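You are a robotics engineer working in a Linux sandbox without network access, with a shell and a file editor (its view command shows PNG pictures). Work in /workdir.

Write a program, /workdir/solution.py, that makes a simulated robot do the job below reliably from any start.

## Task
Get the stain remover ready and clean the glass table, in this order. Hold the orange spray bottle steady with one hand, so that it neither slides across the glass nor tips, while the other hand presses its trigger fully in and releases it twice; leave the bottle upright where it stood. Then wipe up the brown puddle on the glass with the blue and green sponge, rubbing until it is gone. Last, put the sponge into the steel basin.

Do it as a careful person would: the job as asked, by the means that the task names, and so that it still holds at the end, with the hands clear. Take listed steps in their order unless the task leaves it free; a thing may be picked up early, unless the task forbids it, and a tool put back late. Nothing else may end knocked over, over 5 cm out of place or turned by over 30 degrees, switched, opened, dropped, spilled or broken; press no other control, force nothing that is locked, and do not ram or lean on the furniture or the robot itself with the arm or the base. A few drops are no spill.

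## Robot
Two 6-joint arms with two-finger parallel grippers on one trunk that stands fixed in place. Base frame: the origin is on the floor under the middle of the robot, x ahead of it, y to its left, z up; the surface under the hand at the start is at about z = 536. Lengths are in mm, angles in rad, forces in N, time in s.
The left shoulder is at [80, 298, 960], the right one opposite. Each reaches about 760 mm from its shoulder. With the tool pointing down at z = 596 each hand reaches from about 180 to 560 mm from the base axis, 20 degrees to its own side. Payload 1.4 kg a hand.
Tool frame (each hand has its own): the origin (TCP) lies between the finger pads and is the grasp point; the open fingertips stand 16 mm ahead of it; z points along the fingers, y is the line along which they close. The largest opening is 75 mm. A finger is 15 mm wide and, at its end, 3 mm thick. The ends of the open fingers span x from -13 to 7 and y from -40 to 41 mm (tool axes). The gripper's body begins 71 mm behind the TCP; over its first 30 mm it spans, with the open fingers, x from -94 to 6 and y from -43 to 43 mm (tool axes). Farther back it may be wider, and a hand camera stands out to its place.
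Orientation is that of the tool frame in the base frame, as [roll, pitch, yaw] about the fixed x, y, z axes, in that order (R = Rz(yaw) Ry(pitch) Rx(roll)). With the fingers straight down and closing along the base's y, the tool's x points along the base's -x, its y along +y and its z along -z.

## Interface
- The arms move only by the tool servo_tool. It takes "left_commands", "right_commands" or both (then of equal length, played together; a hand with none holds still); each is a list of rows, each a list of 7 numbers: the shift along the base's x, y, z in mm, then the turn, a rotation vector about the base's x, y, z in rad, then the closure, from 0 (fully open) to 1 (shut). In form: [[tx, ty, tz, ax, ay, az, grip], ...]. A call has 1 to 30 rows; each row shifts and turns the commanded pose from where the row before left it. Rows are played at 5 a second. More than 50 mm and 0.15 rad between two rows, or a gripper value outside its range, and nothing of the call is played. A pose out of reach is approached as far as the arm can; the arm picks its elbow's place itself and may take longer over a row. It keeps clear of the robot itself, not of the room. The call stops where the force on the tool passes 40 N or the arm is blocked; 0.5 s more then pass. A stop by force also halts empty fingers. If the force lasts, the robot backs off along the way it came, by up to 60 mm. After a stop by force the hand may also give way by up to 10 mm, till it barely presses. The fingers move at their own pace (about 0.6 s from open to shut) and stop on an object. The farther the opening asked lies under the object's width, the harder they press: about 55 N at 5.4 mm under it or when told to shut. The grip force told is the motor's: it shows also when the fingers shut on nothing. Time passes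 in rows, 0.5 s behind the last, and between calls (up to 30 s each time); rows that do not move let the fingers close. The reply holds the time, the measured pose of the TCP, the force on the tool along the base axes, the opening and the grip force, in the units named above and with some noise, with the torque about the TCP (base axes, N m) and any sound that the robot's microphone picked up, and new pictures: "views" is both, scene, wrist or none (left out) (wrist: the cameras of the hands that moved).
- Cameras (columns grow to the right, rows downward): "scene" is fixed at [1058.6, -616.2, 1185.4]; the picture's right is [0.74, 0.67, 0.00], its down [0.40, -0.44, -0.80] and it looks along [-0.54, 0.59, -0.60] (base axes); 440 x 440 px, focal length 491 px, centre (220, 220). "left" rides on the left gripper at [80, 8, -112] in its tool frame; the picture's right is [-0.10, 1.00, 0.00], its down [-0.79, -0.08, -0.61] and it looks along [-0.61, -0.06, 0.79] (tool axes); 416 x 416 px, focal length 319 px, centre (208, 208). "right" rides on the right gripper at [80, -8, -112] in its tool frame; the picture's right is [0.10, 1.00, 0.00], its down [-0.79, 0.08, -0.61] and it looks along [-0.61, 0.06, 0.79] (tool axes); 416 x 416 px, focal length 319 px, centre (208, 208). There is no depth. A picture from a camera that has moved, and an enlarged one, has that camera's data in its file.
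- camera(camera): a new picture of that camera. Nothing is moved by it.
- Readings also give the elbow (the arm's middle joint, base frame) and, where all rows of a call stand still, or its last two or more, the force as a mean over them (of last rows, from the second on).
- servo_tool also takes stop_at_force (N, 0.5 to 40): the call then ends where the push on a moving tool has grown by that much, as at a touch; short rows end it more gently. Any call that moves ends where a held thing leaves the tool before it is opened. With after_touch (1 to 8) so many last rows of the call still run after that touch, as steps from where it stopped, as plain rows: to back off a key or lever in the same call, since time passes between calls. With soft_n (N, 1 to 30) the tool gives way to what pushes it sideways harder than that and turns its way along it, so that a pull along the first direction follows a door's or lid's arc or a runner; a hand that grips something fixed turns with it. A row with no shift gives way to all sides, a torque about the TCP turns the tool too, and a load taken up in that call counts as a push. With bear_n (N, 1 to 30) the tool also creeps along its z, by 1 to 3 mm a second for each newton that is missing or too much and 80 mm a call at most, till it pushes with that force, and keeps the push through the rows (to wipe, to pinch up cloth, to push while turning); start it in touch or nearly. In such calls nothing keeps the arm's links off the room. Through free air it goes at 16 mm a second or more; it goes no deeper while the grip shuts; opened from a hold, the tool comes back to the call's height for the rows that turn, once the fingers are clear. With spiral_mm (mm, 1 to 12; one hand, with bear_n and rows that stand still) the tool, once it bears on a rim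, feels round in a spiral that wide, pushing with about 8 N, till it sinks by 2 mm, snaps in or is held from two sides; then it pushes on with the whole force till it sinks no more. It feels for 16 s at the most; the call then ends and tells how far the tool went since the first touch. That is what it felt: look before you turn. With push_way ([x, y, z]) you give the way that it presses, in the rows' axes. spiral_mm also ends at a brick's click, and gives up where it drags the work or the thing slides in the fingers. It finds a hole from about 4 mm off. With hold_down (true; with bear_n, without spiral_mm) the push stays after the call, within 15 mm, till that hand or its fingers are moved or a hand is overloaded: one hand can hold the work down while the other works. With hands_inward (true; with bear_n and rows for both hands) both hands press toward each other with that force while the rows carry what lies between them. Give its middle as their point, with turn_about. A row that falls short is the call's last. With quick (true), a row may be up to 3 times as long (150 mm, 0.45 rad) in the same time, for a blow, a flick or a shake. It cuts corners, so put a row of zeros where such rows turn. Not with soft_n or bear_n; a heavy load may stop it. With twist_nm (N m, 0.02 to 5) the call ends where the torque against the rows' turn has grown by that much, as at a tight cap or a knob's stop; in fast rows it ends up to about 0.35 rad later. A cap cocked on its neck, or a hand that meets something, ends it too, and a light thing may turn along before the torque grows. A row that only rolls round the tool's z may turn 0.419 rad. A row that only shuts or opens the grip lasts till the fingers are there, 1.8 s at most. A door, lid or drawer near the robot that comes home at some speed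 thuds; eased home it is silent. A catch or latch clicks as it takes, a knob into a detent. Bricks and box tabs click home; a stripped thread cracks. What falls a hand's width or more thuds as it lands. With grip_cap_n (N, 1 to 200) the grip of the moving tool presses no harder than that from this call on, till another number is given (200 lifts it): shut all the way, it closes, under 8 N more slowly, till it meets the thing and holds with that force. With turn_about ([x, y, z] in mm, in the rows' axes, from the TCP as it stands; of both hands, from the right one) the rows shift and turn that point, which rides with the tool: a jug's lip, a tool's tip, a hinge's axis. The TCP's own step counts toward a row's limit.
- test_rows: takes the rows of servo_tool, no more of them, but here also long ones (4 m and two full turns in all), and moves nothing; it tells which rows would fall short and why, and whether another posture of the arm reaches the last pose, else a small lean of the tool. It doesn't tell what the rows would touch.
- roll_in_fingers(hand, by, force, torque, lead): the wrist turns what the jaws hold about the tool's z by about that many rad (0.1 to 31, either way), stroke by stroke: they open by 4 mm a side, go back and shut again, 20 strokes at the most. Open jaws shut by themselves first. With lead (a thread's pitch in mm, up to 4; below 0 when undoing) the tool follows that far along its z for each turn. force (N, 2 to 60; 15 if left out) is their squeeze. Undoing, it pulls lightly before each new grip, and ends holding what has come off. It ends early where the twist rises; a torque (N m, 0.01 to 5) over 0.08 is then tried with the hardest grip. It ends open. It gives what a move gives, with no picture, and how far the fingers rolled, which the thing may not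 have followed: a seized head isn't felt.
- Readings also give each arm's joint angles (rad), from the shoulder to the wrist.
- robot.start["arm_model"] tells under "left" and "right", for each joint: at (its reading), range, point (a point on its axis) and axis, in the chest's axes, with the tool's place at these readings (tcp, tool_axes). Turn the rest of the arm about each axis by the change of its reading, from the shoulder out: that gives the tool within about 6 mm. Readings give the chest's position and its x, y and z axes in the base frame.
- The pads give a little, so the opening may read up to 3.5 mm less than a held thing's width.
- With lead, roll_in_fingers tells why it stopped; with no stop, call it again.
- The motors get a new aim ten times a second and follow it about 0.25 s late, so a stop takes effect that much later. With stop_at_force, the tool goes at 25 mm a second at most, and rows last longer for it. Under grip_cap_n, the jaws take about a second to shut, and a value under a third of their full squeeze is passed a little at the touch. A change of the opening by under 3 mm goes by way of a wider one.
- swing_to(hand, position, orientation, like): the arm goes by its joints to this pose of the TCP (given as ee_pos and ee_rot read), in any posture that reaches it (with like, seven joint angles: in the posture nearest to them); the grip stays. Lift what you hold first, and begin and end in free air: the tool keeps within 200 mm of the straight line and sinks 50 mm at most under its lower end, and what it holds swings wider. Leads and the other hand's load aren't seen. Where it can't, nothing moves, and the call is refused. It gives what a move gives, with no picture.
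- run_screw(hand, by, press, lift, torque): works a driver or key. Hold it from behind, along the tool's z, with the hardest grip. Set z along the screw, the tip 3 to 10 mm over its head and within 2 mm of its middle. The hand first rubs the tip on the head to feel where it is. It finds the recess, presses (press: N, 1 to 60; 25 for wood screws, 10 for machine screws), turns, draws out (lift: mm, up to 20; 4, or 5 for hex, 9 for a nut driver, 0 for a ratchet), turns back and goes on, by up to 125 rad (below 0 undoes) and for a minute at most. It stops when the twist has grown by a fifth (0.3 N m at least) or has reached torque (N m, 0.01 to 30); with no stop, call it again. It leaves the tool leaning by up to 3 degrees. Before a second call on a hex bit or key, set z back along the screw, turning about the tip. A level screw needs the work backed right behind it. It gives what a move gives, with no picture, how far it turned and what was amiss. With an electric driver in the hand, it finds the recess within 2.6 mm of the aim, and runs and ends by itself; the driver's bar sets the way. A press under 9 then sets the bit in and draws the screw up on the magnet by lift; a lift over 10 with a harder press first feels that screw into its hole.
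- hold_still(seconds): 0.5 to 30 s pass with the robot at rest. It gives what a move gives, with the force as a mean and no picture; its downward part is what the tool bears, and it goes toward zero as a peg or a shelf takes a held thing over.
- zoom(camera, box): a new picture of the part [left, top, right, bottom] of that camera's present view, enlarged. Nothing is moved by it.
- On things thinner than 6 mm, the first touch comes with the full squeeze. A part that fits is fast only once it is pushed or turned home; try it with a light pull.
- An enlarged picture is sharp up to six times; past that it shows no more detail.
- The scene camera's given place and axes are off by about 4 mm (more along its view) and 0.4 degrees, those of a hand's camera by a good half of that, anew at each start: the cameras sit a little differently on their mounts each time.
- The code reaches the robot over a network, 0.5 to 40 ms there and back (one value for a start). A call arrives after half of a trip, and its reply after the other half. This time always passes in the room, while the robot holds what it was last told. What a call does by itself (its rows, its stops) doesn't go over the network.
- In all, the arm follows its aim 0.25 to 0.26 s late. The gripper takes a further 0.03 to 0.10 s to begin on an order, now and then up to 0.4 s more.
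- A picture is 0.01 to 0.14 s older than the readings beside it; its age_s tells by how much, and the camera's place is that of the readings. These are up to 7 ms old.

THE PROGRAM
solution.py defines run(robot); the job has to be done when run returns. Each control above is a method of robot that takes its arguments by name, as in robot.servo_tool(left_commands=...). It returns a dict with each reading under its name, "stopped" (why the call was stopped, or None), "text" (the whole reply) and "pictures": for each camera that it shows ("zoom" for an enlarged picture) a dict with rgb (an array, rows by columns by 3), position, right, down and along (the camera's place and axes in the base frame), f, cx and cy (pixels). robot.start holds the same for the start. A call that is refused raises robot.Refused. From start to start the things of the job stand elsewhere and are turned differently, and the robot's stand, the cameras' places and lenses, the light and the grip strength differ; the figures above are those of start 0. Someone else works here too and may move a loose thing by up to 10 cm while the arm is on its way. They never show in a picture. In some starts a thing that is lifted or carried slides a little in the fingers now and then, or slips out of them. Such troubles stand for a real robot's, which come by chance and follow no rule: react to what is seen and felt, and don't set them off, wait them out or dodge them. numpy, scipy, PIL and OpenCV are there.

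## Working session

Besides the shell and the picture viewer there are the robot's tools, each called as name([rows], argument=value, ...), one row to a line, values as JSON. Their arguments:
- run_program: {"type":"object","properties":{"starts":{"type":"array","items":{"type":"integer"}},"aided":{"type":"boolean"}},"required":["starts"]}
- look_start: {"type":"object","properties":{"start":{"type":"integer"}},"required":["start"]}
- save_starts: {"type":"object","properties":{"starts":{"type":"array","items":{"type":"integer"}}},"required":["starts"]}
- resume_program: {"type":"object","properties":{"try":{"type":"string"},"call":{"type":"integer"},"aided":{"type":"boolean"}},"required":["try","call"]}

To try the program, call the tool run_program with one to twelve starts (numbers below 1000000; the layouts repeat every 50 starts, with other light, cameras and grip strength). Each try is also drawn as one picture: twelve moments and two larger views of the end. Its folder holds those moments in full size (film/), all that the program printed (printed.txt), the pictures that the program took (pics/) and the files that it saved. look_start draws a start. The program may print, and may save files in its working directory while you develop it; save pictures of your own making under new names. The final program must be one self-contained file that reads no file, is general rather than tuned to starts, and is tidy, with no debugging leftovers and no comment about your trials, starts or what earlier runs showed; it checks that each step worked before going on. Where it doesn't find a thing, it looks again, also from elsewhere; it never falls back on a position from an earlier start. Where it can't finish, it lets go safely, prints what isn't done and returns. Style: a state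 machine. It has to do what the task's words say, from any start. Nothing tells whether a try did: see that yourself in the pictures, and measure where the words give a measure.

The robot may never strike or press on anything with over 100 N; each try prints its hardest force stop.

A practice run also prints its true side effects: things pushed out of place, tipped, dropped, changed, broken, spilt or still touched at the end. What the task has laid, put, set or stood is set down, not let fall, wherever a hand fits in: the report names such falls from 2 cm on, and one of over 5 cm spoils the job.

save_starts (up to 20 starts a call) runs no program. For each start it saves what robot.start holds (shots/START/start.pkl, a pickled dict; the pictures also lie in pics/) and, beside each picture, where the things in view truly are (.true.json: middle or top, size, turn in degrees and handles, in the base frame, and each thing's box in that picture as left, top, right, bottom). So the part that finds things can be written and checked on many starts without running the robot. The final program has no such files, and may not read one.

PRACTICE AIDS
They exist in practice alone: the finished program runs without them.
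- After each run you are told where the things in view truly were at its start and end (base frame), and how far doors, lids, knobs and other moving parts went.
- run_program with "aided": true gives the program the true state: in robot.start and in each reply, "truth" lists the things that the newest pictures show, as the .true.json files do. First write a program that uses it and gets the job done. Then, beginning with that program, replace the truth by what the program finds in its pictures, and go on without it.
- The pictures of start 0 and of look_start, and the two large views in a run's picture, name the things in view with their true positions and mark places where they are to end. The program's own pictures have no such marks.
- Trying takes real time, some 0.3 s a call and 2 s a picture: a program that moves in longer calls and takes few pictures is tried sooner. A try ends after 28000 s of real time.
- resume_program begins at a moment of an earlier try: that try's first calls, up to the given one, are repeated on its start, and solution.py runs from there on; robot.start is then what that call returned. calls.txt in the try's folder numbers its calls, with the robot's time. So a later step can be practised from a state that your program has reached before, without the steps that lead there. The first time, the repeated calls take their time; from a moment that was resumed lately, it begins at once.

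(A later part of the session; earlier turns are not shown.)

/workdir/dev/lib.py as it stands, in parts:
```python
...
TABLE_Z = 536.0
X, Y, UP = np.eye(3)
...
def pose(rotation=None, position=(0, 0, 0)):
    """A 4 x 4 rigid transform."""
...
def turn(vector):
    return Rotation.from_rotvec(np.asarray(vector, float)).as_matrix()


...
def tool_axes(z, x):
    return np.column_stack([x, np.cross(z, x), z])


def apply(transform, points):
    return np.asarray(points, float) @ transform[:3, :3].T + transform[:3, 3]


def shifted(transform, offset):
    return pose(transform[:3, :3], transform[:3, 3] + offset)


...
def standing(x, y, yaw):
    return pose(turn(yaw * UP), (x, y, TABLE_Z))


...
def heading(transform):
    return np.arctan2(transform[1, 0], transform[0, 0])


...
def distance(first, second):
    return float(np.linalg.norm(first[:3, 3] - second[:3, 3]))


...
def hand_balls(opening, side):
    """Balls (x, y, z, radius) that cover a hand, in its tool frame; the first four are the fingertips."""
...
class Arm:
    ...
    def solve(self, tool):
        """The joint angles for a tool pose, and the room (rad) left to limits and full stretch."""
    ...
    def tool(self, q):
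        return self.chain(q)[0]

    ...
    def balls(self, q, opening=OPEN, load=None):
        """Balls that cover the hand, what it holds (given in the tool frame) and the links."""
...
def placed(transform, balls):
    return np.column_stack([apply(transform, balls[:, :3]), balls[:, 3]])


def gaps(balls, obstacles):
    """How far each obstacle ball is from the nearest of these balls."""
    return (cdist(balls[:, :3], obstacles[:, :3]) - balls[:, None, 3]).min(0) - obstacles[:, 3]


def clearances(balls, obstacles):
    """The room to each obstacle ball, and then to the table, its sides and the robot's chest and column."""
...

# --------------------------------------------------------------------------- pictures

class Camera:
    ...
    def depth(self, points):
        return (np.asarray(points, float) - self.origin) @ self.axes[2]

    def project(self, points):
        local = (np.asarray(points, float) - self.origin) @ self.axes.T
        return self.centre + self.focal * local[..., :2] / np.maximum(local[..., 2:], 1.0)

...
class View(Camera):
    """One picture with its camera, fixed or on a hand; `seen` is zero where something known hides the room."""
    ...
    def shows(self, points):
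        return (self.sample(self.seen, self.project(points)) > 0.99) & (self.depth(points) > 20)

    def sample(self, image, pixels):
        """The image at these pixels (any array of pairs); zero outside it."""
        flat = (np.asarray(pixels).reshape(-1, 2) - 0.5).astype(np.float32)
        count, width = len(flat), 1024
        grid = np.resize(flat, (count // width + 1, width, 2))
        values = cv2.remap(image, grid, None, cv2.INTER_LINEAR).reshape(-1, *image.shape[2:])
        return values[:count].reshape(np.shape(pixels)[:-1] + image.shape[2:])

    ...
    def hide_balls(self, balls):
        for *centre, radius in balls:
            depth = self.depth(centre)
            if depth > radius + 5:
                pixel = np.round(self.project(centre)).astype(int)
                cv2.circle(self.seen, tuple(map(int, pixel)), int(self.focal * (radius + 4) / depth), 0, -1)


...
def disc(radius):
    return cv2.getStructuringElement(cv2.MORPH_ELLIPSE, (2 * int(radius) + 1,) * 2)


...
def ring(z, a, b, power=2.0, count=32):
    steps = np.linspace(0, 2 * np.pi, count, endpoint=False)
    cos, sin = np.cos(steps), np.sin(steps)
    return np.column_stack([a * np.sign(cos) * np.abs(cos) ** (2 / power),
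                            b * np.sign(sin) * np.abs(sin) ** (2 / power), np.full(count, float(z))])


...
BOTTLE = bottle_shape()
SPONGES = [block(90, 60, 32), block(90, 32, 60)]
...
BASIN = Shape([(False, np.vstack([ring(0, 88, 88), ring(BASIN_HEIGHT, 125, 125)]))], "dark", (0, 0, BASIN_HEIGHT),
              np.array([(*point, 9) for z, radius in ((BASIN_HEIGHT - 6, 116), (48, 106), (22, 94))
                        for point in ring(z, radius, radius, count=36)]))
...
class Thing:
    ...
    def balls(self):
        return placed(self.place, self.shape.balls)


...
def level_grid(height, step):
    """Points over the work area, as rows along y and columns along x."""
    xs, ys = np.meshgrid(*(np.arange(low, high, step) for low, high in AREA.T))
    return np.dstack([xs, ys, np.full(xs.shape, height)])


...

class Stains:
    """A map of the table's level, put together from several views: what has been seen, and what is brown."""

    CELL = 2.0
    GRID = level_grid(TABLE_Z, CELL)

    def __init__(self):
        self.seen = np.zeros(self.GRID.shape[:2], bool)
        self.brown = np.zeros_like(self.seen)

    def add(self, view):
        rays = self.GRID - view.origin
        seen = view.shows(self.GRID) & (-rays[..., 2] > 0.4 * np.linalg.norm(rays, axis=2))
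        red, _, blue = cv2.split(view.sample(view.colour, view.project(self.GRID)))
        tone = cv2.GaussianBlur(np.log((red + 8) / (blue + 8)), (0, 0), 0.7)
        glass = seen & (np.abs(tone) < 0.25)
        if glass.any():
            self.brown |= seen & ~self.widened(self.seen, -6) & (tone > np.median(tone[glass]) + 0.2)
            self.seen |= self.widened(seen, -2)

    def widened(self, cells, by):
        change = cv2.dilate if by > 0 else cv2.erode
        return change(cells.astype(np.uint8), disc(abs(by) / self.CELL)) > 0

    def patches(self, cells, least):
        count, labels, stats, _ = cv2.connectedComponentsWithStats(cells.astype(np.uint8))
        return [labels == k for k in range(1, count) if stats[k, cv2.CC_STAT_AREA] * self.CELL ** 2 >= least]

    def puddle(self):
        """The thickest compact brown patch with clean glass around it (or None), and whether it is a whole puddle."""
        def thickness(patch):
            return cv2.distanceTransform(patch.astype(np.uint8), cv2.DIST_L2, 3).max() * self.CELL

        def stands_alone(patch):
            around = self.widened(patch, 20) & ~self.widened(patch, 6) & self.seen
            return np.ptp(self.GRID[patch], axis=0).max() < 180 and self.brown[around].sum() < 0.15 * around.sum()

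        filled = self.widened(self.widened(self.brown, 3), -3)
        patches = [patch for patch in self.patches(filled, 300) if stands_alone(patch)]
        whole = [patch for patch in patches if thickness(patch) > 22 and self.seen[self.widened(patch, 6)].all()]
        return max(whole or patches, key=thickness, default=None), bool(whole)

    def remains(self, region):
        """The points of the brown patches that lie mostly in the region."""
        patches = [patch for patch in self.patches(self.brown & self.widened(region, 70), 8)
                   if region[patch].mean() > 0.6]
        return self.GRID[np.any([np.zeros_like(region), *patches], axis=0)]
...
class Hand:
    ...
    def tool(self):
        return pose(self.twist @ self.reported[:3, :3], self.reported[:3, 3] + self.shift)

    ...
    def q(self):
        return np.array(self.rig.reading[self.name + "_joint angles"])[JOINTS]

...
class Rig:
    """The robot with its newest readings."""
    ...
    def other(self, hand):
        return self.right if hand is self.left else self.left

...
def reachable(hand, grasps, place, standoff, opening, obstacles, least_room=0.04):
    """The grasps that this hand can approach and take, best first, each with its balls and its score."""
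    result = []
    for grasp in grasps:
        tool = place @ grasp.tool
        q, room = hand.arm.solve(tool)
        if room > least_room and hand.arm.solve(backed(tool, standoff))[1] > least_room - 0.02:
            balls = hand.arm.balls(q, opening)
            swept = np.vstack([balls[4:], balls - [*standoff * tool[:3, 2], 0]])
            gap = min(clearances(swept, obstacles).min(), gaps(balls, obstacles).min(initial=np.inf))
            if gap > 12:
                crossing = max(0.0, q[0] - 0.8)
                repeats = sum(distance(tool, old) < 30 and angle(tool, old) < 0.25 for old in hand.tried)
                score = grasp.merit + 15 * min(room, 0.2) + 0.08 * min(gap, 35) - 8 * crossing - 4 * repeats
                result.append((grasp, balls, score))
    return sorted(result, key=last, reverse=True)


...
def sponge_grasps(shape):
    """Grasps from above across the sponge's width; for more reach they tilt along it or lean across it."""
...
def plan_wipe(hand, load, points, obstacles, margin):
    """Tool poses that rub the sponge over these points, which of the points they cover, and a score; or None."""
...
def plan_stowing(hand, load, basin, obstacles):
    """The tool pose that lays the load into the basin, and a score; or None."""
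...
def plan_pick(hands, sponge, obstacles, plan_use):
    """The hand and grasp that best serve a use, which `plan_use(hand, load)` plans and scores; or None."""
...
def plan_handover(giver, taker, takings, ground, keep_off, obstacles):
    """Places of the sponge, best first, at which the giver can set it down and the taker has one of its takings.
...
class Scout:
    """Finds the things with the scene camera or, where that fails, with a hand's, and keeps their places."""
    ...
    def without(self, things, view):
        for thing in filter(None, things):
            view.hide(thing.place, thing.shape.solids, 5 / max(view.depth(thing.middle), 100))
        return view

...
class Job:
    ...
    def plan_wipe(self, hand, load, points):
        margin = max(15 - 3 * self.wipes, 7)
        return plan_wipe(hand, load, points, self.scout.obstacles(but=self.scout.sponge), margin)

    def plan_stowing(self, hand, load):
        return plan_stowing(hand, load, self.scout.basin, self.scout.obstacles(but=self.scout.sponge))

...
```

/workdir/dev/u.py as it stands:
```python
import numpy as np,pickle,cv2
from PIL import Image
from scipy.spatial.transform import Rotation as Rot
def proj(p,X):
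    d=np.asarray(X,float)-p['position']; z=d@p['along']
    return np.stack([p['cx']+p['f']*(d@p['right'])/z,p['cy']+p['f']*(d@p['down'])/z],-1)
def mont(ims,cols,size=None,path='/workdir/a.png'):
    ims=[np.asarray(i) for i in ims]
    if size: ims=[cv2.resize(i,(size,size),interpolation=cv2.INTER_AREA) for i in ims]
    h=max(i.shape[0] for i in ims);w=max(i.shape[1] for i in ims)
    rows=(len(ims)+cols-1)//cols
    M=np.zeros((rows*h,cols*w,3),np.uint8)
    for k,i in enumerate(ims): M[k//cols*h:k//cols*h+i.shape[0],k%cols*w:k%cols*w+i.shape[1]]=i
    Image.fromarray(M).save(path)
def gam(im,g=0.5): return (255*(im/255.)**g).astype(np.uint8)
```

```bash
cd /workdir; wc -l src/*; cat > dev/common.py <<'EOF'
from lib import *
from u import *
import pickle,json,time
np.set_printoptions(suppress=True,precision=0,linewidth=200)
class Rb: pass
def fakezoom(p,pt,half):
    v=View(p);c=v.project(pt);r=half*v.focal/v.depth(pt);k=220/r
    M=np.array([[k,0,220-k*(c[0]-.5)-.5],[0,k,220-k*(c[1]-.5)-.5]]);q=dict(p);q['rgb']=cv2.warpAffine(p['rgb'],M,(440,440),flags=cv2.INTER_CUBIC)
    q['f']=p['f']*k;q['cx']=220+k*(p['cx']-c[0]);q['cy']=220+k*(p['cy']-c[1]);return q
def truth_things(T):
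    T={t['name']:t for t in T};o={}
    if 'small spray bottle' in T:
        b=T['small spray bottle'];B=standing(*b['centre'][:2],np.radians(b['yaw']+180));o['bottle']=Thing(BOTTLE,shifted(B,-8.3*B[:3,0]))
    if 'sponge' in T:
        k=np.array(T['sponge']['corners']);e=max((k[1]-k[0],k[2]-k[1]),key=lambda e:np.linalg.norm(e[:2]));o['sponge']=Thing(SPONGES[0],standing(*T['sponge']['centre'][:2],np.arctan2(e[1],e[0])))
    if 'steel basin' in T: o['basin']=Thing(BASIN,standing(*T['steel basin']['centre'][:2],0))
    return o
def load(i):
    s=pickle.load(open(f'/workdir/shots/{i}/start.pkl','rb'));rb=Rb();rb.start=s;rig=Rig(rb)
    T=[]
    for c in('left','right','scene'): T+=json.load(open(f'/workdir/shots/{i}/pics/000_{c}.true.json'))['things']
    return rig,truth_things(T)
EOF
cat > dev/tstain.py <<'EOF'
from common import *
ims=[];out={}
for i in range(30):
    rig,T=load(i);sc=Scout(rig);p=rig.robot.start['pictures']['scene']
    v=View(p,True)
    for h in rig.hands: v.hide_balls(h.balls())
    st=Stains();st.add(sc.without(T.values(),v));patch,whole=st.puddle()
    red,_,blue=cv2.split(v.sample(v.colour,v.project(st.GRID)));tone=np.log((red+8)/(blue+8));tone-=np.median(tone[st.seen&(abs(tone)<.25)])
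    im=np.dstack([np.clip(tone*300+60,0,255)]*3).astype(np.uint8);im[~st.seen]=(0,0,90);im[st.brown,0]=255
    if patch is not None:
        pts=st.remains(st.widened(patch,20));im[patch,1]=0;im[patch,2]=0
        print(i,whole,st.GRID[patch].mean(0),patch.sum()*4,len(pts)*4,np.ptp(pts,axis=0) if len(pts) else None,np.percentile(tone[patch],[10,50]).round(2).tolist());out[i]=(pts,whole)
    else: print(i,None)
    im=np.ascontiguousarray(im[240:450,20:230]);cv2.putText(im,str(i),(3,14),0,.5,(255,255,0),1);ims.append(im)
mont(ims,6,260);pickle.dump(out,open('puddles.pkl','wb'))
EOF
cd dev; python3 tstain.py
```

```text
    7 src/00_head.py
   92 src/10_geometry.py
  185 src/20_arm.py
  329 src/30_vision.py
  137 src/40_finding.py
  241 src/50_motion.py
  124 src/60_grasps.py
  122 src/62_sponge.py
  154 src/65_scout.py
  298 src/70_job.py
 1689 total
0 True [417. 150. 536.] 5868 5868 [94. 92.  0.] [0.32, 0.85]
1 True [369. 122. 536.] 6716 6716 [100.  98.   0.] [0.46, 1.21]
2 True [375. 124. 536.] 6636 6636 [100.  96.   0.] [0.39, 0.89]
3 True [372. 125. 536.] 6848 6844 [102.  96.   0.] [0.41, 1.01]
4 True [ 161. -450.  536.] 1228 1232 [32. 62.  0.] [0.2, 0.22]
5 False [415. 164. 536.] 6536 6536 [100.  96.   0.] [0.41, 0.97]
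6 True [ 601. -529.  536.] 3388 3356 [76. 68.  0.] [0.2, 0.22]
7 True [375. 121. 536.] 6488 6480 [100.  94.   0.] [0.36, 0.64]
8 True [375. 111. 536.] 6420 6400 [100.  94.   0.] [0.32, 0.88]
9 True [375. 121. 536.] 6556 6556 [100.  96.   0.] [0.4, 1.18]
10 False [881. -23. 536.] 1344 1368 [40. 78.  0.] [0.2, 0.21]
11 True [366. 129. 536.] 6724 6724 [100.  96.   0.] [0.4, 0.96]
12 False [368. 121. 536.] 3904 3896 [80. 96.  0.] [0.37, 0.71]
13 True [399.  88. 536.] 6604 6604 [100.  94.   0.] [0.35, 0.81]
14 True [447. 117. 536.] 6584 6584 [100.  94.   0.] [0.41, 1.27]
15 True [373. 119. 536.] 6832 6832 [100.  96.   0.] [0.4, 1.06]
16 False [841. 180. 536.] 2484 2452 [132.  80.   0.] [0.2, 0.24]
17 True [ 160. -277.  536.] 2100 2100 [ 22. 104.   0.] [0.21, 0.26]
18 True [370. 120. 536.] 6000 6000 [90. 92.  0.] [0.35, 0.89]
19 True [406.  88. 536.] 6412 6412 [98. 92.  0.] [0.37, 1.05]
20 True [412. 163. 536.] 6388 6384 [96. 94.  0.] [0.34, 0.93]
21 True [403.  88. 536.] 6944 6936 [102.  98.   0.] [0.41, 1.25]
22 True [370. 115. 536.] 6352 6352 [98. 92.  0.] [0.34, 0.69]
23 True [371. 125. 536.] 6700 6696 [100.  96.   0.] [0.37, 1.01]
24 False [412.  95. 536.] 6440 6440 [98. 94.  0.] [0.37, 0.82]
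25 True [415. 164. 536.] 6504 6504 [100.  94.   0.] [0.45, 1.27]
26 False [366. 109. 536.] 3700 3688 [92. 68.  0.] [0.34, 0.9]
27 True [ 178. -416.  536.] 6788 6812 [ 86. 154.   0.] [0.2, 0.22]
28 False [386. 193. 536.] 6636 6636 [102.  94.   0.] [0.4, 1.26]
29 False [384. 123. 536.] 6684 6684 [102.  98.   0.] [0.45, 1.1]
```

View /workdir/a.png

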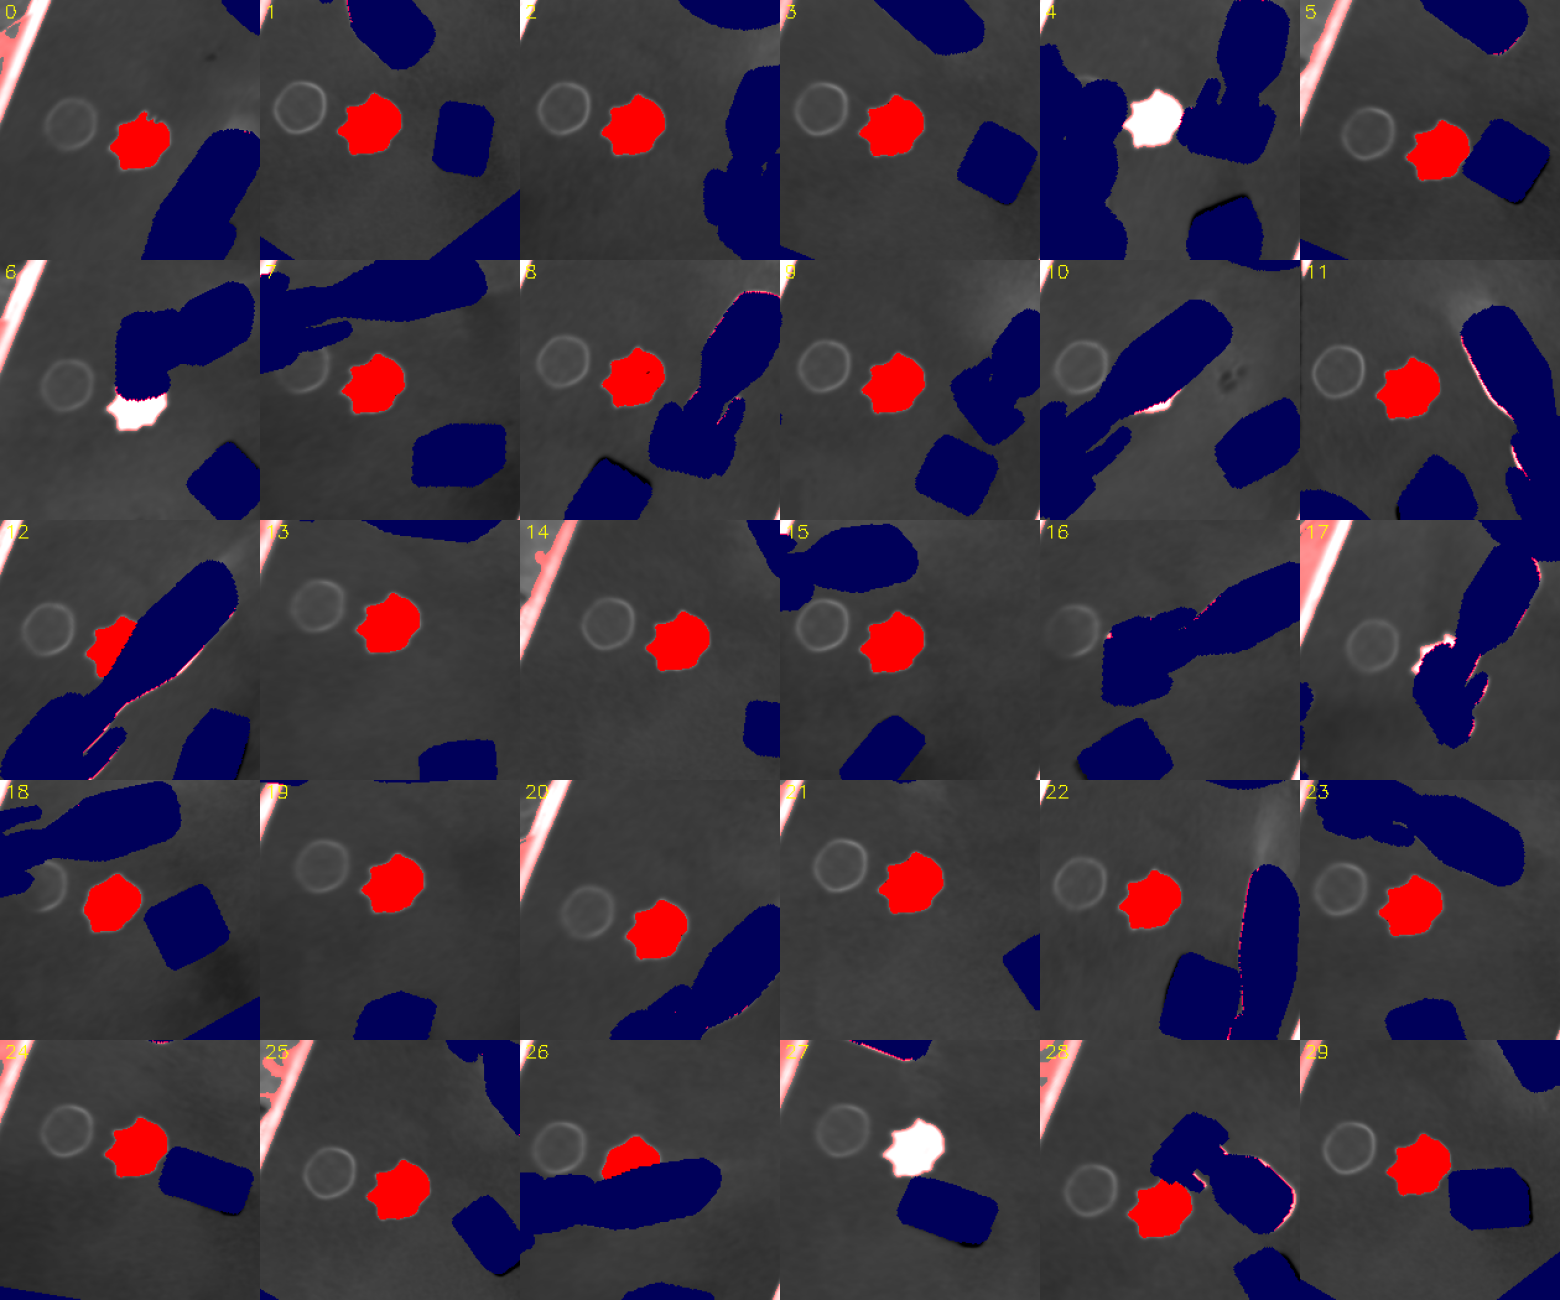

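```bash
cd /workdir; python3 - <<'EOF'
s=open('src/40_finding.py').read()
s=s[:s.index('class Stains:')]+'''class Stains:
    """A map of the table's level, put together from several views: what has been seen, and how brown it is."""

    CELL, FAINT, STRONG = 2.0, 0.2, 0.36
    GRID = level_grid(TABLE_Z, CELL)

    def __init__(self):
        self.seen = np.zeros(self.GRID.shape[:2], bool)
        self.tone = np.zeros(self.seen.shape)

    def add(self, view):
        rays = self.GRID - view.origin
        seen = self.widened(view.shows(self.GRID) & (-rays[..., 2] > 0.4 * np.linalg.norm(rays, axis=2)), -2)
        red, _, blue = cv2.split(view.sample(view.colour, view.project(self.GRID)))
        tone = cv2.GaussianBlur(np.log((red + 8) / (blue + 8)), (0, 0), 0.7)
        glass = seen & (np.abs(tone) < 0.25)
        if glass.any():
            fresh = seen & ~self.widened(self.seen, -6)
            self.tone[fresh] = np.maximum(self.tone, tone - np.median(tone[glass]))[fresh]
            self.seen |= seen

    def widened(self, cells, by):
        change = cv2.dilate if by > 0 else cv2.erode
        return change(cells.astype(np.uint8), disc(abs(by) / self.CELL)) > 0

    def patches(self, cells, least_area):
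        count, labels, stats, _ = cv2.connectedComponentsWithStats(cells.astype(np.uint8))
        return [labels == k for k in range(1, count) if stats[k, cv2.CC_STAT_AREA] * self.CELL ** 2 >= least_area]

    def puddle(self):
        """The thickest compact brown patch with clean glass around it (or None), and whether it is a whole puddle."""
        def thickness(patch):
            return cv2.distanceTransform(patch.astype(np.uint8), cv2.DIST_L2, 3).max() * self.CELL

        def stands_alone(patch):
            around = self.tone[self.widened(patch, 24) & ~self.widened(patch, 8) & self.seen]
            return np.ptp(self.GRID[patch], axis=0).max() < 180 and (around > 0.15).sum() < 0.15 * around.size

        def is_whole(patch):
            return thickness(patch) > 25 and self.seen[self.widened(patch, 4) & ~patch].mean() > 0.85

        filled = self.widened(self.widened(self.tone > self.STRONG, 4), -4)
        patch = max(filter(stands_alone, self.patches(filled, 200)), key=thickness, default=None)
        return patch, patch is not None and is_whole(patch)

    def remains(self, region):
        """The points of the clearly brown patches that lie mostly in the region."""
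        patches = [patch for patch in self.patches((self.tone > self.FAINT) & self.widened(region, 70), 8)
                   if region[patch].mean() > 0.6 and self.tone[patch].max() > self.STRONG]
        return self.GRID[np.any([np.zeros_like(region), *patches], axis=0)]


'''
open('src/40_finding.py','w').write(s)
s=open('src/65_scout.py').read().replace("5 / max(view.depth(thing.middle), 100)","6 / max(view.depth(thing.middle), 100)");open('src/65_scout.py','w').write(s)
EOF
cat src/[0-9]* > dev/lib.py; cd dev; sed -i 's/st.brown/st.tone>.2/' tstain.py; python3 tstain.py | cut -c1-90
cat > tplan.py <<'EOF'
from common import *
import sys
P=pickle.load(open('puddles.pkl','rb'));base=P[1][0]-P[1][0].mean(0)
for i in eval(sys.argv[1]):
    rig,T=load(i);t=time.time()
    pts=P[i][0] if i in P and len(P[i][0])>1400 else base+{6:(372,125,536),10:(375,125,536),12:(375,125,536),16:(372,125,536),17:(405,90,536),26:(368,122,536)}[i]
    obs=np.vstack([T['bottle'].balls,T['basin'].balls]);row=f"{i:2d} d{np.linalg.norm(pts.mean(0)-T['bottle'].place[:3,3]):4.0f} sp{T['sponge'].place[:2,3]}"
    pl=plan_pick(rig.hands,T['sponge'],obs,lambda h,l:plan_wipe(h,l,pts[::4],obs,15))
    if not pl: print(row,'NO PICK',bool(plan_pick(rig.hands,T['sponge'],obs,lambda h,l:[0])));continue
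    h,g,s=pl;w=plan_wipe(h,g.load,pts,obs,15);tl=lambda g:(round(np.degrees(np.arcsin(g.tool[2,0]))),round(np.degrees(np.arcsin(g.tool[2,1]))))
    row+=f" {h.name} tilt,lean{tl(g)} s{s:.0f} cov{w[1].mean():.3f} n{len(w[0])} t{time.time()-t:.0f}"
    tk=rig.other(h);h.load=g.load
    takings=[k for k in sponge_grasps(SPONGES[0]) if abs(k.tool[2,1])<.01];tt=[k for k in takings if plan_stowing(tk,k.load,T['basin'],obs)]
    row+=f" | basin{T['basin'].place[:2,3]} takings {len(tt)} t{time.time()-t:.0f}"
    ground=np.vstack([pts,apply(T['basin'].place,ring(0,60,60)),T['bottle'].place[:3,3],T['sponge'].place[:3,3]])
    H=plan_handover(h,tk,tt or takings,ground,pts,obs)
    if H:
        row+=f" ho {len(H)} {H[0][:2,3]} {np.degrees(heading(H[0])):.0f} off{np.linalg.norm(pts-H[0][:3,3],axis=1).min():.0f} t{time.time()-t:.0f}"
        pl=plan_pick(rig.hands,Thing(SPONGES[0],H[0]),obs,lambda h,l:plan_stowing(h,l,T['basin'],obs))
        if pl:
            st=plan_stowing(pl[0],pl[1].load,T['basin'],obs);S=st[0]@np.linalg.inv(pl[1].load.grasp)
            row+=f" {pl[0].name}{tl(pl[1])} off{distance(S,T['basin'].place):.0f} tip{np.degrees(np.arccos(min(S[2,2],1))):.0f} t{time.time()-t:.0f}"
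    print(row,flush=True)
EOF
export OMP_NUM_THREADS=1 OPENBLAS_NUM_THREADS=1; (python3 tplan.py "range(0,15)" > /tmp/a.txt 2>&1 & python3 tplan.py "range(15,30)" > /tmp/b.txt 2>&1; wait); cat /tmp/a.txt /tmp/b.txt
```

```text
0 True [417. 150. 536.] 5204 5868 [94. 92.  0.] [0.51, 0.86]
1 True [369. 122. 536.] 6284 6716 [100.  98.   0.] [0.7, 1.22]
2 True [375. 124. 536.] 6124 6636 [100.  96.   0.] [0.62, 0.9]
3 True [373. 125. 536.] 6356 6844 [102.  96.   0.] [0.65, 1.02]
4 True [374. 113. 536.] 5776 6292 [96. 94.  0.] [0.6, 1.04]
5 True [415. 164. 536.] 6020 6536 [100.  96.   0.] [0.64, 0.98]
6 False [410. 164. 536.] 3508 3864 [96. 58.  0.] [0.58, 1.18]
7 True [375. 121. 536.] 5840 6480 [100.  94.   0.] [0.49, 0.67]
8 True [375. 111. 536.] 5828 6400 [100.  94.   0.] [0.46, 0.91]
9 True [375. 121. 536.] 6084 6556 [100.  96.   0.] [0.64, 1.19]
10 False [384. 155. 536.] 440 596 [74. 38.  0.] [0.4, 0.75]
11 True [367. 129. 536.] 6224 6724 [100.  96.   0.] [0.63, 0.96]
12 False [367. 120. 536.] 3168 3492 [76. 96.  0.] [0.53, 0.71]
13 True [400.  88. 536.] 5948 6604 [100.  94.   0.] [0.55, 0.83]
14 True [447. 117. 536.] 6124 6584 [100.  94.   0.] [0.64, 1.29]
15 True [373. 119. 536.] 6360 6832 [100.  96.   0.] [0.64, 1.07]
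16 None
17 None
18 True [371. 120. 536.] 5412 6000 [90. 92.  0.] [0.55, 0.92]
19 True [406.  88. 536.] 5880 6416 [98. 92.  0.] [0.57, 1.06]
20 True [413. 163. 536.] 5728 6384 [96. 94.  0.] [0.56, 0.95]
21 True [404.  88. 536.] 6436 6936 [102.  98.   0.] [0.68, 1.26]
22 True [370. 114. 536.] 5672 6352 [98. 92.  0.] [0.5, 0.71]
23 True [371. 125. 536.] 6116 6696 [100.  96.   0.] [0.61, 1.03]
24 True [413.  95. 536.] 5880 6440 [98. 94.  0.] [0.59, 0.84]
25 True [416. 164. 536.] 6044 6504 [100.  94.   0.] [0.71, 1.28]
26 False [367. 109. 536.] 3120 3500 [92. 66.  0.] [0.52, 0.92]
27 True [408.  96. 536.] 5760 6424 [98. 94.  0.] [0.54, 0.77]
28 False [385. 194. 536.] 6004 6436 [102.  90.   0.] [0.66, 1.27]
29 True [384. 123. 536.] 6244 6684 [102.  98.   0.] [0.69, 1.1]
 0 d 151 sp[509. 298.] left tilt,lean(0, 0) s105 cov0.999 n88 t2 | basin[ 723. -215.] takings 0 t3 ho 99 [450.  40.] 40 off66 t3
 1 d 147 sp[524. 149.] left tilt,lean(-10, 0) s105 cov0.999 n96 t3 | basin[ 487. -317.] takings 16 t5 ho 88 [450. 115.] 40 off34 t6 right(-30, 0) off13 tip12 t6
 2 d 228 sp[578. 272.] left tilt,lean(-20, 0) s104 cov1.000 n88 t1 | basin[ 570. -215.] takings 10 t3 ho 279 [425. -60.] 140 off139 t4 right(0, 0) off13 tip12 t5
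 3 d 182 sp[553. 191.] left tilt,lean(-20, 0) s104 cov1.000 n88 t2 | basin[ 530. -336.] takings 14 t4 ho 167 [350.  40.] -100 off42 t5 right(0, 0) off12 tip12 t6
 4 d 233 sp[492. 289.] left tilt,lean(0, 0) s106 cov1.000 n88 t1 | basin[ 508. -353.] takings 14 t3 ho 322 [375. -10.] -120 off74 t5 right(0, 0) off13 tip12 t6
 5 d 226 sp[537. 186.] left tilt,lean(-10, 0) s105 cov1.000 n96 t1 | basin[ 678. -243.] takings 6 t2 ho 65 [475.  90.] 40 off47 t3 right(-30, 0) off13 tip12 t3
 6 d 227 sp[568. 272.] left tilt,lean(-20, 0) s104 cov1.000 n88 t1 | basin[ 740. -244.] takings 0 t2 ho 268 [425.  15.] 140 off73 t4
 7 d 223 sp[531. 223.] left tilt,lean(-10, 0) s105 cov1.000 n88 t1 | basin[ 658. -276.] takings 8 t2 ho 237 [400.  15.] 60 off59 t3 right(-30, 0) off13 tip12 t4
 8 d 230 sp[344. 296.] left tilt,lean(0, 0) s106 cov1.000 n88 t2 | basin[ 503. -291.] takings 14 t4 ho 388 [375. -60.] -120 off122 t5 right(0, 0) off12 tip12 t7
 9 d 239 sp[482. 255.] left tilt,lean(0, 0) s106 cov1.000 n88 t1 | basin[ 467. -302.] takings 16 t3 ho 432 [375. -35.] -160 off105 t6 right(0, 0) off12 tip12 t7
10 d 125 sp[560. 197.] left tilt,lean(-20, 0) s104 cov1.000 n88 t1 | basin[ 619. -243.] takings 10 t3 ho 64 [350.  90.] 140 off5 t3 right(-20, 0) off13 tip12 t4
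11 d 162 sp[404. 296.] left tilt,lean(0, 0) s105 cov1.000 n78 t2 | basin[ 525. -327.] takings 14 t4 ho 125 [375. -10.] -60 off88 t5 right(0, 0) off12 tip12 t6
12 d 185 sp[544. 285.] left tilt,lean(0, 0) s106 cov1.000 n88 t2 | basin[ 622. -297.] takings 10 t4 ho 198 [400. -10.] 80 off85 t5 right(-20, 0) off13 tip12 t6
13 d 220 sp[530. 329.] left tilt,lean(0, 0) s106 cov1.000 n88 t2 | basin[ 675. -295.] takings 6 t3 ho 220 [425. -10.] -140 off52 t4 right(-10, 0) off28 tip24 t4
14 d 235 sp[619. 267.] left tilt,lean(-30, 0) s103 cov1.000 n88 t1 | basin[ 535. -338.] takings 14 t3 ho 242 [450. -85.] 120 off153 t4 right(0, 0) off13 tip12 t5
15 d 147 sp[369. 293.] left tilt,lean(0, 0) s106 cov1.000 n88 t3 | basin[ 517. -347.] takings 14 t5 ho 71 [350. 190.] 60 off26 t5 right(-30, 0) off13 tip12 t6
16 d 237 sp[348. 298.] left tilt,lean(0, 0) s106 cov1.000 n88 t2 | basin[ 628. -245.] takings 10 t3 ho 322 [425. -10.] 40 off96 t5 right(-20, 0) off13 tip12 t6
17 d 160 sp[508. 403.] left tilt,lean(-10, 0) s105 cov1.000 n88 t2 | basin[ 632. -209.] takings 6 t3 ho 111 [400.  15.] 80 off25 t4 right(-20, 0) off13 tip12 t5
18 d 168 sp[508. 146.] left tilt,lean(0, 0) s106 cov1.000 n88 t2 | basin[ 494. -320.] takings 16 t4 ho 97 [350.  40.] 60 off40 t5 right(0, 0) off12 tip12 t6
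19 d 223 sp[423. 320.] left tilt,lean(0, 0) s106 cov1.000 n88 t2 | basin[ 713. -282.] takings 0 t3 ho 277 [425. -10.] 60 off51 t4 right(-30, -8) off21 tip24 t5
20 d 181 sp[546. 410.] left tilt,lean(-10, 0) s104 cov1.000 n96 t1 | basin[ 518. -265.] takings 14 t3 ho 264 [425. -10.] 120 off124 t5 right(0, 0) off12 tip12 t6
21 d 205 sp[626. 228.] left tilt,lean(-40, -8) s97 cov1.000 n88 t2 | basin[ 676. -208.] takings 4 t3 ho 140 [475. -10.] 100 off71 t4 right(-20, 0) off23 tip24 t4
22 d 197 sp[455. 252.] left tilt,lean(0, 0) s106 cov1.000 n88 t2 | basin[ 535. -279.] takings 14 t4 ho 331 [400. -35.] -120 off103 t5 right(0, 0) off12 tip12 t7
23 d 169 sp[414. 334.] left tilt,lean(0, 0) s106 cov1.000 n88 t2 | basin[ 578. -229.] takings 10 t4 ho 138 [400. -10.] 100 off87 t5 right(-10, 0) off13 tip12 t6
24 d 224 sp[540. 151.] left tilt,lean(-20, 0) s104 cov1.000 n88 t1 | basin[ 659. -270.] takings 8 t2 ho 192 [500.  15.] 180 off70 t3 right(-30, 0) off13 tip12 t4
25 d 255 sp[572. 240.] left tilt,lean(-20, 0) s104 cov1.000 n96 t1 | basin[ 526. -212.] takings 12 t3 ho 175 [425. -35.] 120 off149 t4 right(0, 0) off12 tip12 t6
26 d 107 sp[443. 357.] left tilt,lean(0, 0) s105 cov1.000 n96 t2 | basin[ 629. -226.] takings 8 t4 ho 118 [425. -10.] 40 off95 t4 right(-20, 0) off13 tip12 t5
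27 d 193 sp[481. 198.] left tilt,lean(0, 0) s106 cov1.000 n88 t2 | basin[ 587. -387.] takings 8 t3 ho 95 [375.  40.] -140 off26 t4 right(-10, 0) off13 tip12 t5
28 d 174 sp[573. 323.] left tilt,lean(-10, -8) s100 cov1.000 n88 t1 | basin[ 551. -225.] takings 10 t3 ho 205 [400.  15.] 140 off134 t4 right(0, 0) off13 tip12 t6
29 d 258 sp[506. 186.] left tilt,lean(-10, 0) s105 cov1.000 n88 t1 | basin[ 465. -240.] takings 14 t3 ho 293 [375. -35.] -120 off108 t5 right(0, 0) off13 tip12 t6
```

```bash
cd /workdir; python3 - <<'EOF'
s=open('src/60_grasps.py').read()
s=s.replace('''            swept = np.vstack([balls[4:], balls - [*standoff * tool[:3, 2], 0]])
            gap = min(clearances(swept, obstacles).min(), gaps(balls, obstacles).min(initial=np.inf))
''','''            swept = np.vstack([balls[4:], balls[4:] - [*standoff * tool[:3, 2], 0]])
            gap = min(clearances(swept, obstacles).min(), gaps(balls[:4], obstacles).min())
''')
open('src/60_grasps.py','w').write(s)
EOF
cat src/[0-9]* > dev/lib.py; cd dev; cat > t.py <<'EOF'
from common import *
rig,T=load(6);h=rig.right
for roll in (0,45,90,115):
  for tilt in range(0,61,10):
    row=f'roll {roll} tilt {tilt}: '
    for z in (560,600,672):
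        best=0
        for r in range(400,800,4):
            tool=pose(turn(-np.radians(tilt)*Y)@turn(np.radians(roll)*UP)@tool_axes(-UP,-X),(80+r,-298,z))
            if h.arm.solve(tool)[1]>0.04: best=r
        row+=f' {best}'
    tool=pose(turn(-np.radians(tilt)*Y)@turn(np.radians(roll)*UP)@tool_axes(-UP,-X),(0,0,536+24))
    b=placed(tool,hand_balls(75,-1))
    row+='  gap by offset '+str([round(gaps(b,placed(standing(o,0,0),BASIN.balls)).min()) for o in (0,20,35,50,65)])
    print(row)
EOF
python3 t.py
```

```text
roll 0 tilt 0:  440 452 464  gap by offset [2, 15, 24, 13, 2]
roll 0 tilt 10:  484 496 508  gap by offset [17, 29, 23, 13, 2]
roll 0 tilt 20:  524 536 548  gap by offset [16, 23, 21, 11, 0]
roll 0 tilt 30:  564 576 588  gap by offset [2, 18, 15, 4, -9]
roll 0 tilt 40:  596 608 624  gap by offset [-1, 9, 7, -4, -17]
roll 0 tilt 50:  620 636 656  gap by offset [-8, 8, -1, -11, -17]
roll 0 tilt 60:  636 656 680  gap by offset [-14, -1, -13, -22, -12]
roll 45 tilt 0:  452 464 476  gap by offset [1, 3, 1, -6, -14]
roll 45 tilt 10:  496 508 520  gap by offset [5, 4, 2, -8, -21]
roll 45 tilt 20:  536 548 560  gap by offset [4, 3, -4, -13, -19]
roll 45 tilt 30:  572 584 600  gap by offset [2, -4, -12, -16, -18]
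roll 45 tilt 40:  600 616 632  gap by offset [0, -9, -18, -17, -13]
roll 45 tilt 50:  624 640 660  gap by offset [-7, -14, -19, -21, -9]
roll 45 tilt 60:  636 656 680  gap by offset [-10, -20, -21, -17, -9]
roll 90 tilt 0:  484 492 504  gap by offset [2, -7, -10, -14, -16]
roll 90 tilt 10:  524 536 548  gap by offset [-8, -16, -16, -23, -14]
roll 90 tilt 20:  560 572 588  gap by offset [-12, -19, -13, -11, -6]
roll 90 tilt 30:  592 604 624  gap by offset [-17, -17, -18, -16, -10]
roll 90 tilt 40:  616 632 652  gap by offset [-16, -26, -24, -18, -5]
roll 90 tilt 50:  628 648 676  gap by offset [-18, -18, -14, -8, -4]
roll 90 tilt 60:  632 656 688  gap by offset [-26, -25, -13, -13, -9]
roll 115 tilt 0:  500 512 524  gap by offset [1, -8, -8, -16, -16]
roll 115 tilt 10:  540 552 564  gap by offset [-12, -17, -18, -18, -15]
roll 115 tilt 20:  576 588 604  gap by offset [-17, -18, -14, -12, -10]
roll 115 tilt 30:  604 620 636  gap by offset [-17, -20, -22, -19, -12]
roll 115 tilt 40:  624 640 664  gap by offset [-22, -15, -22, -21, -7]
roll 115 tilt 50:  632 656 684  gap by offset [-25, -24, -21, -15, -10]
roll 115 tilt 60:  628 656 692  gap by offset [-35, -22, -20, -19, -20]
```

```bash
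cd /workdir/dev; cat > t2.py <<'EOF'
from common import *
ims=[]
for i in (0,6,13,19,3,8,21,27):
    rig,T=load(i);p=rig.robot.start['pictures']['scene'];z=fakezoom(p,T['basin'].place[:3,3]+[0,0,40],170);v=View(z);im=gam(z['rgb'],.75).copy()
    for zz,r,c in((77,120,(255,255,0)),(3,88,(0,255,0))):
        for u in v.project(apply(T['basin'].place,ring(zz,r,r,count=24))): cv2.circle(im,tuple(np.round(u).astype(int).tolist()),1,c,-1)
    ims.append(im)
mont(ims,4,400)
EOF
python3 t2.py
```

```text
(no output)
```

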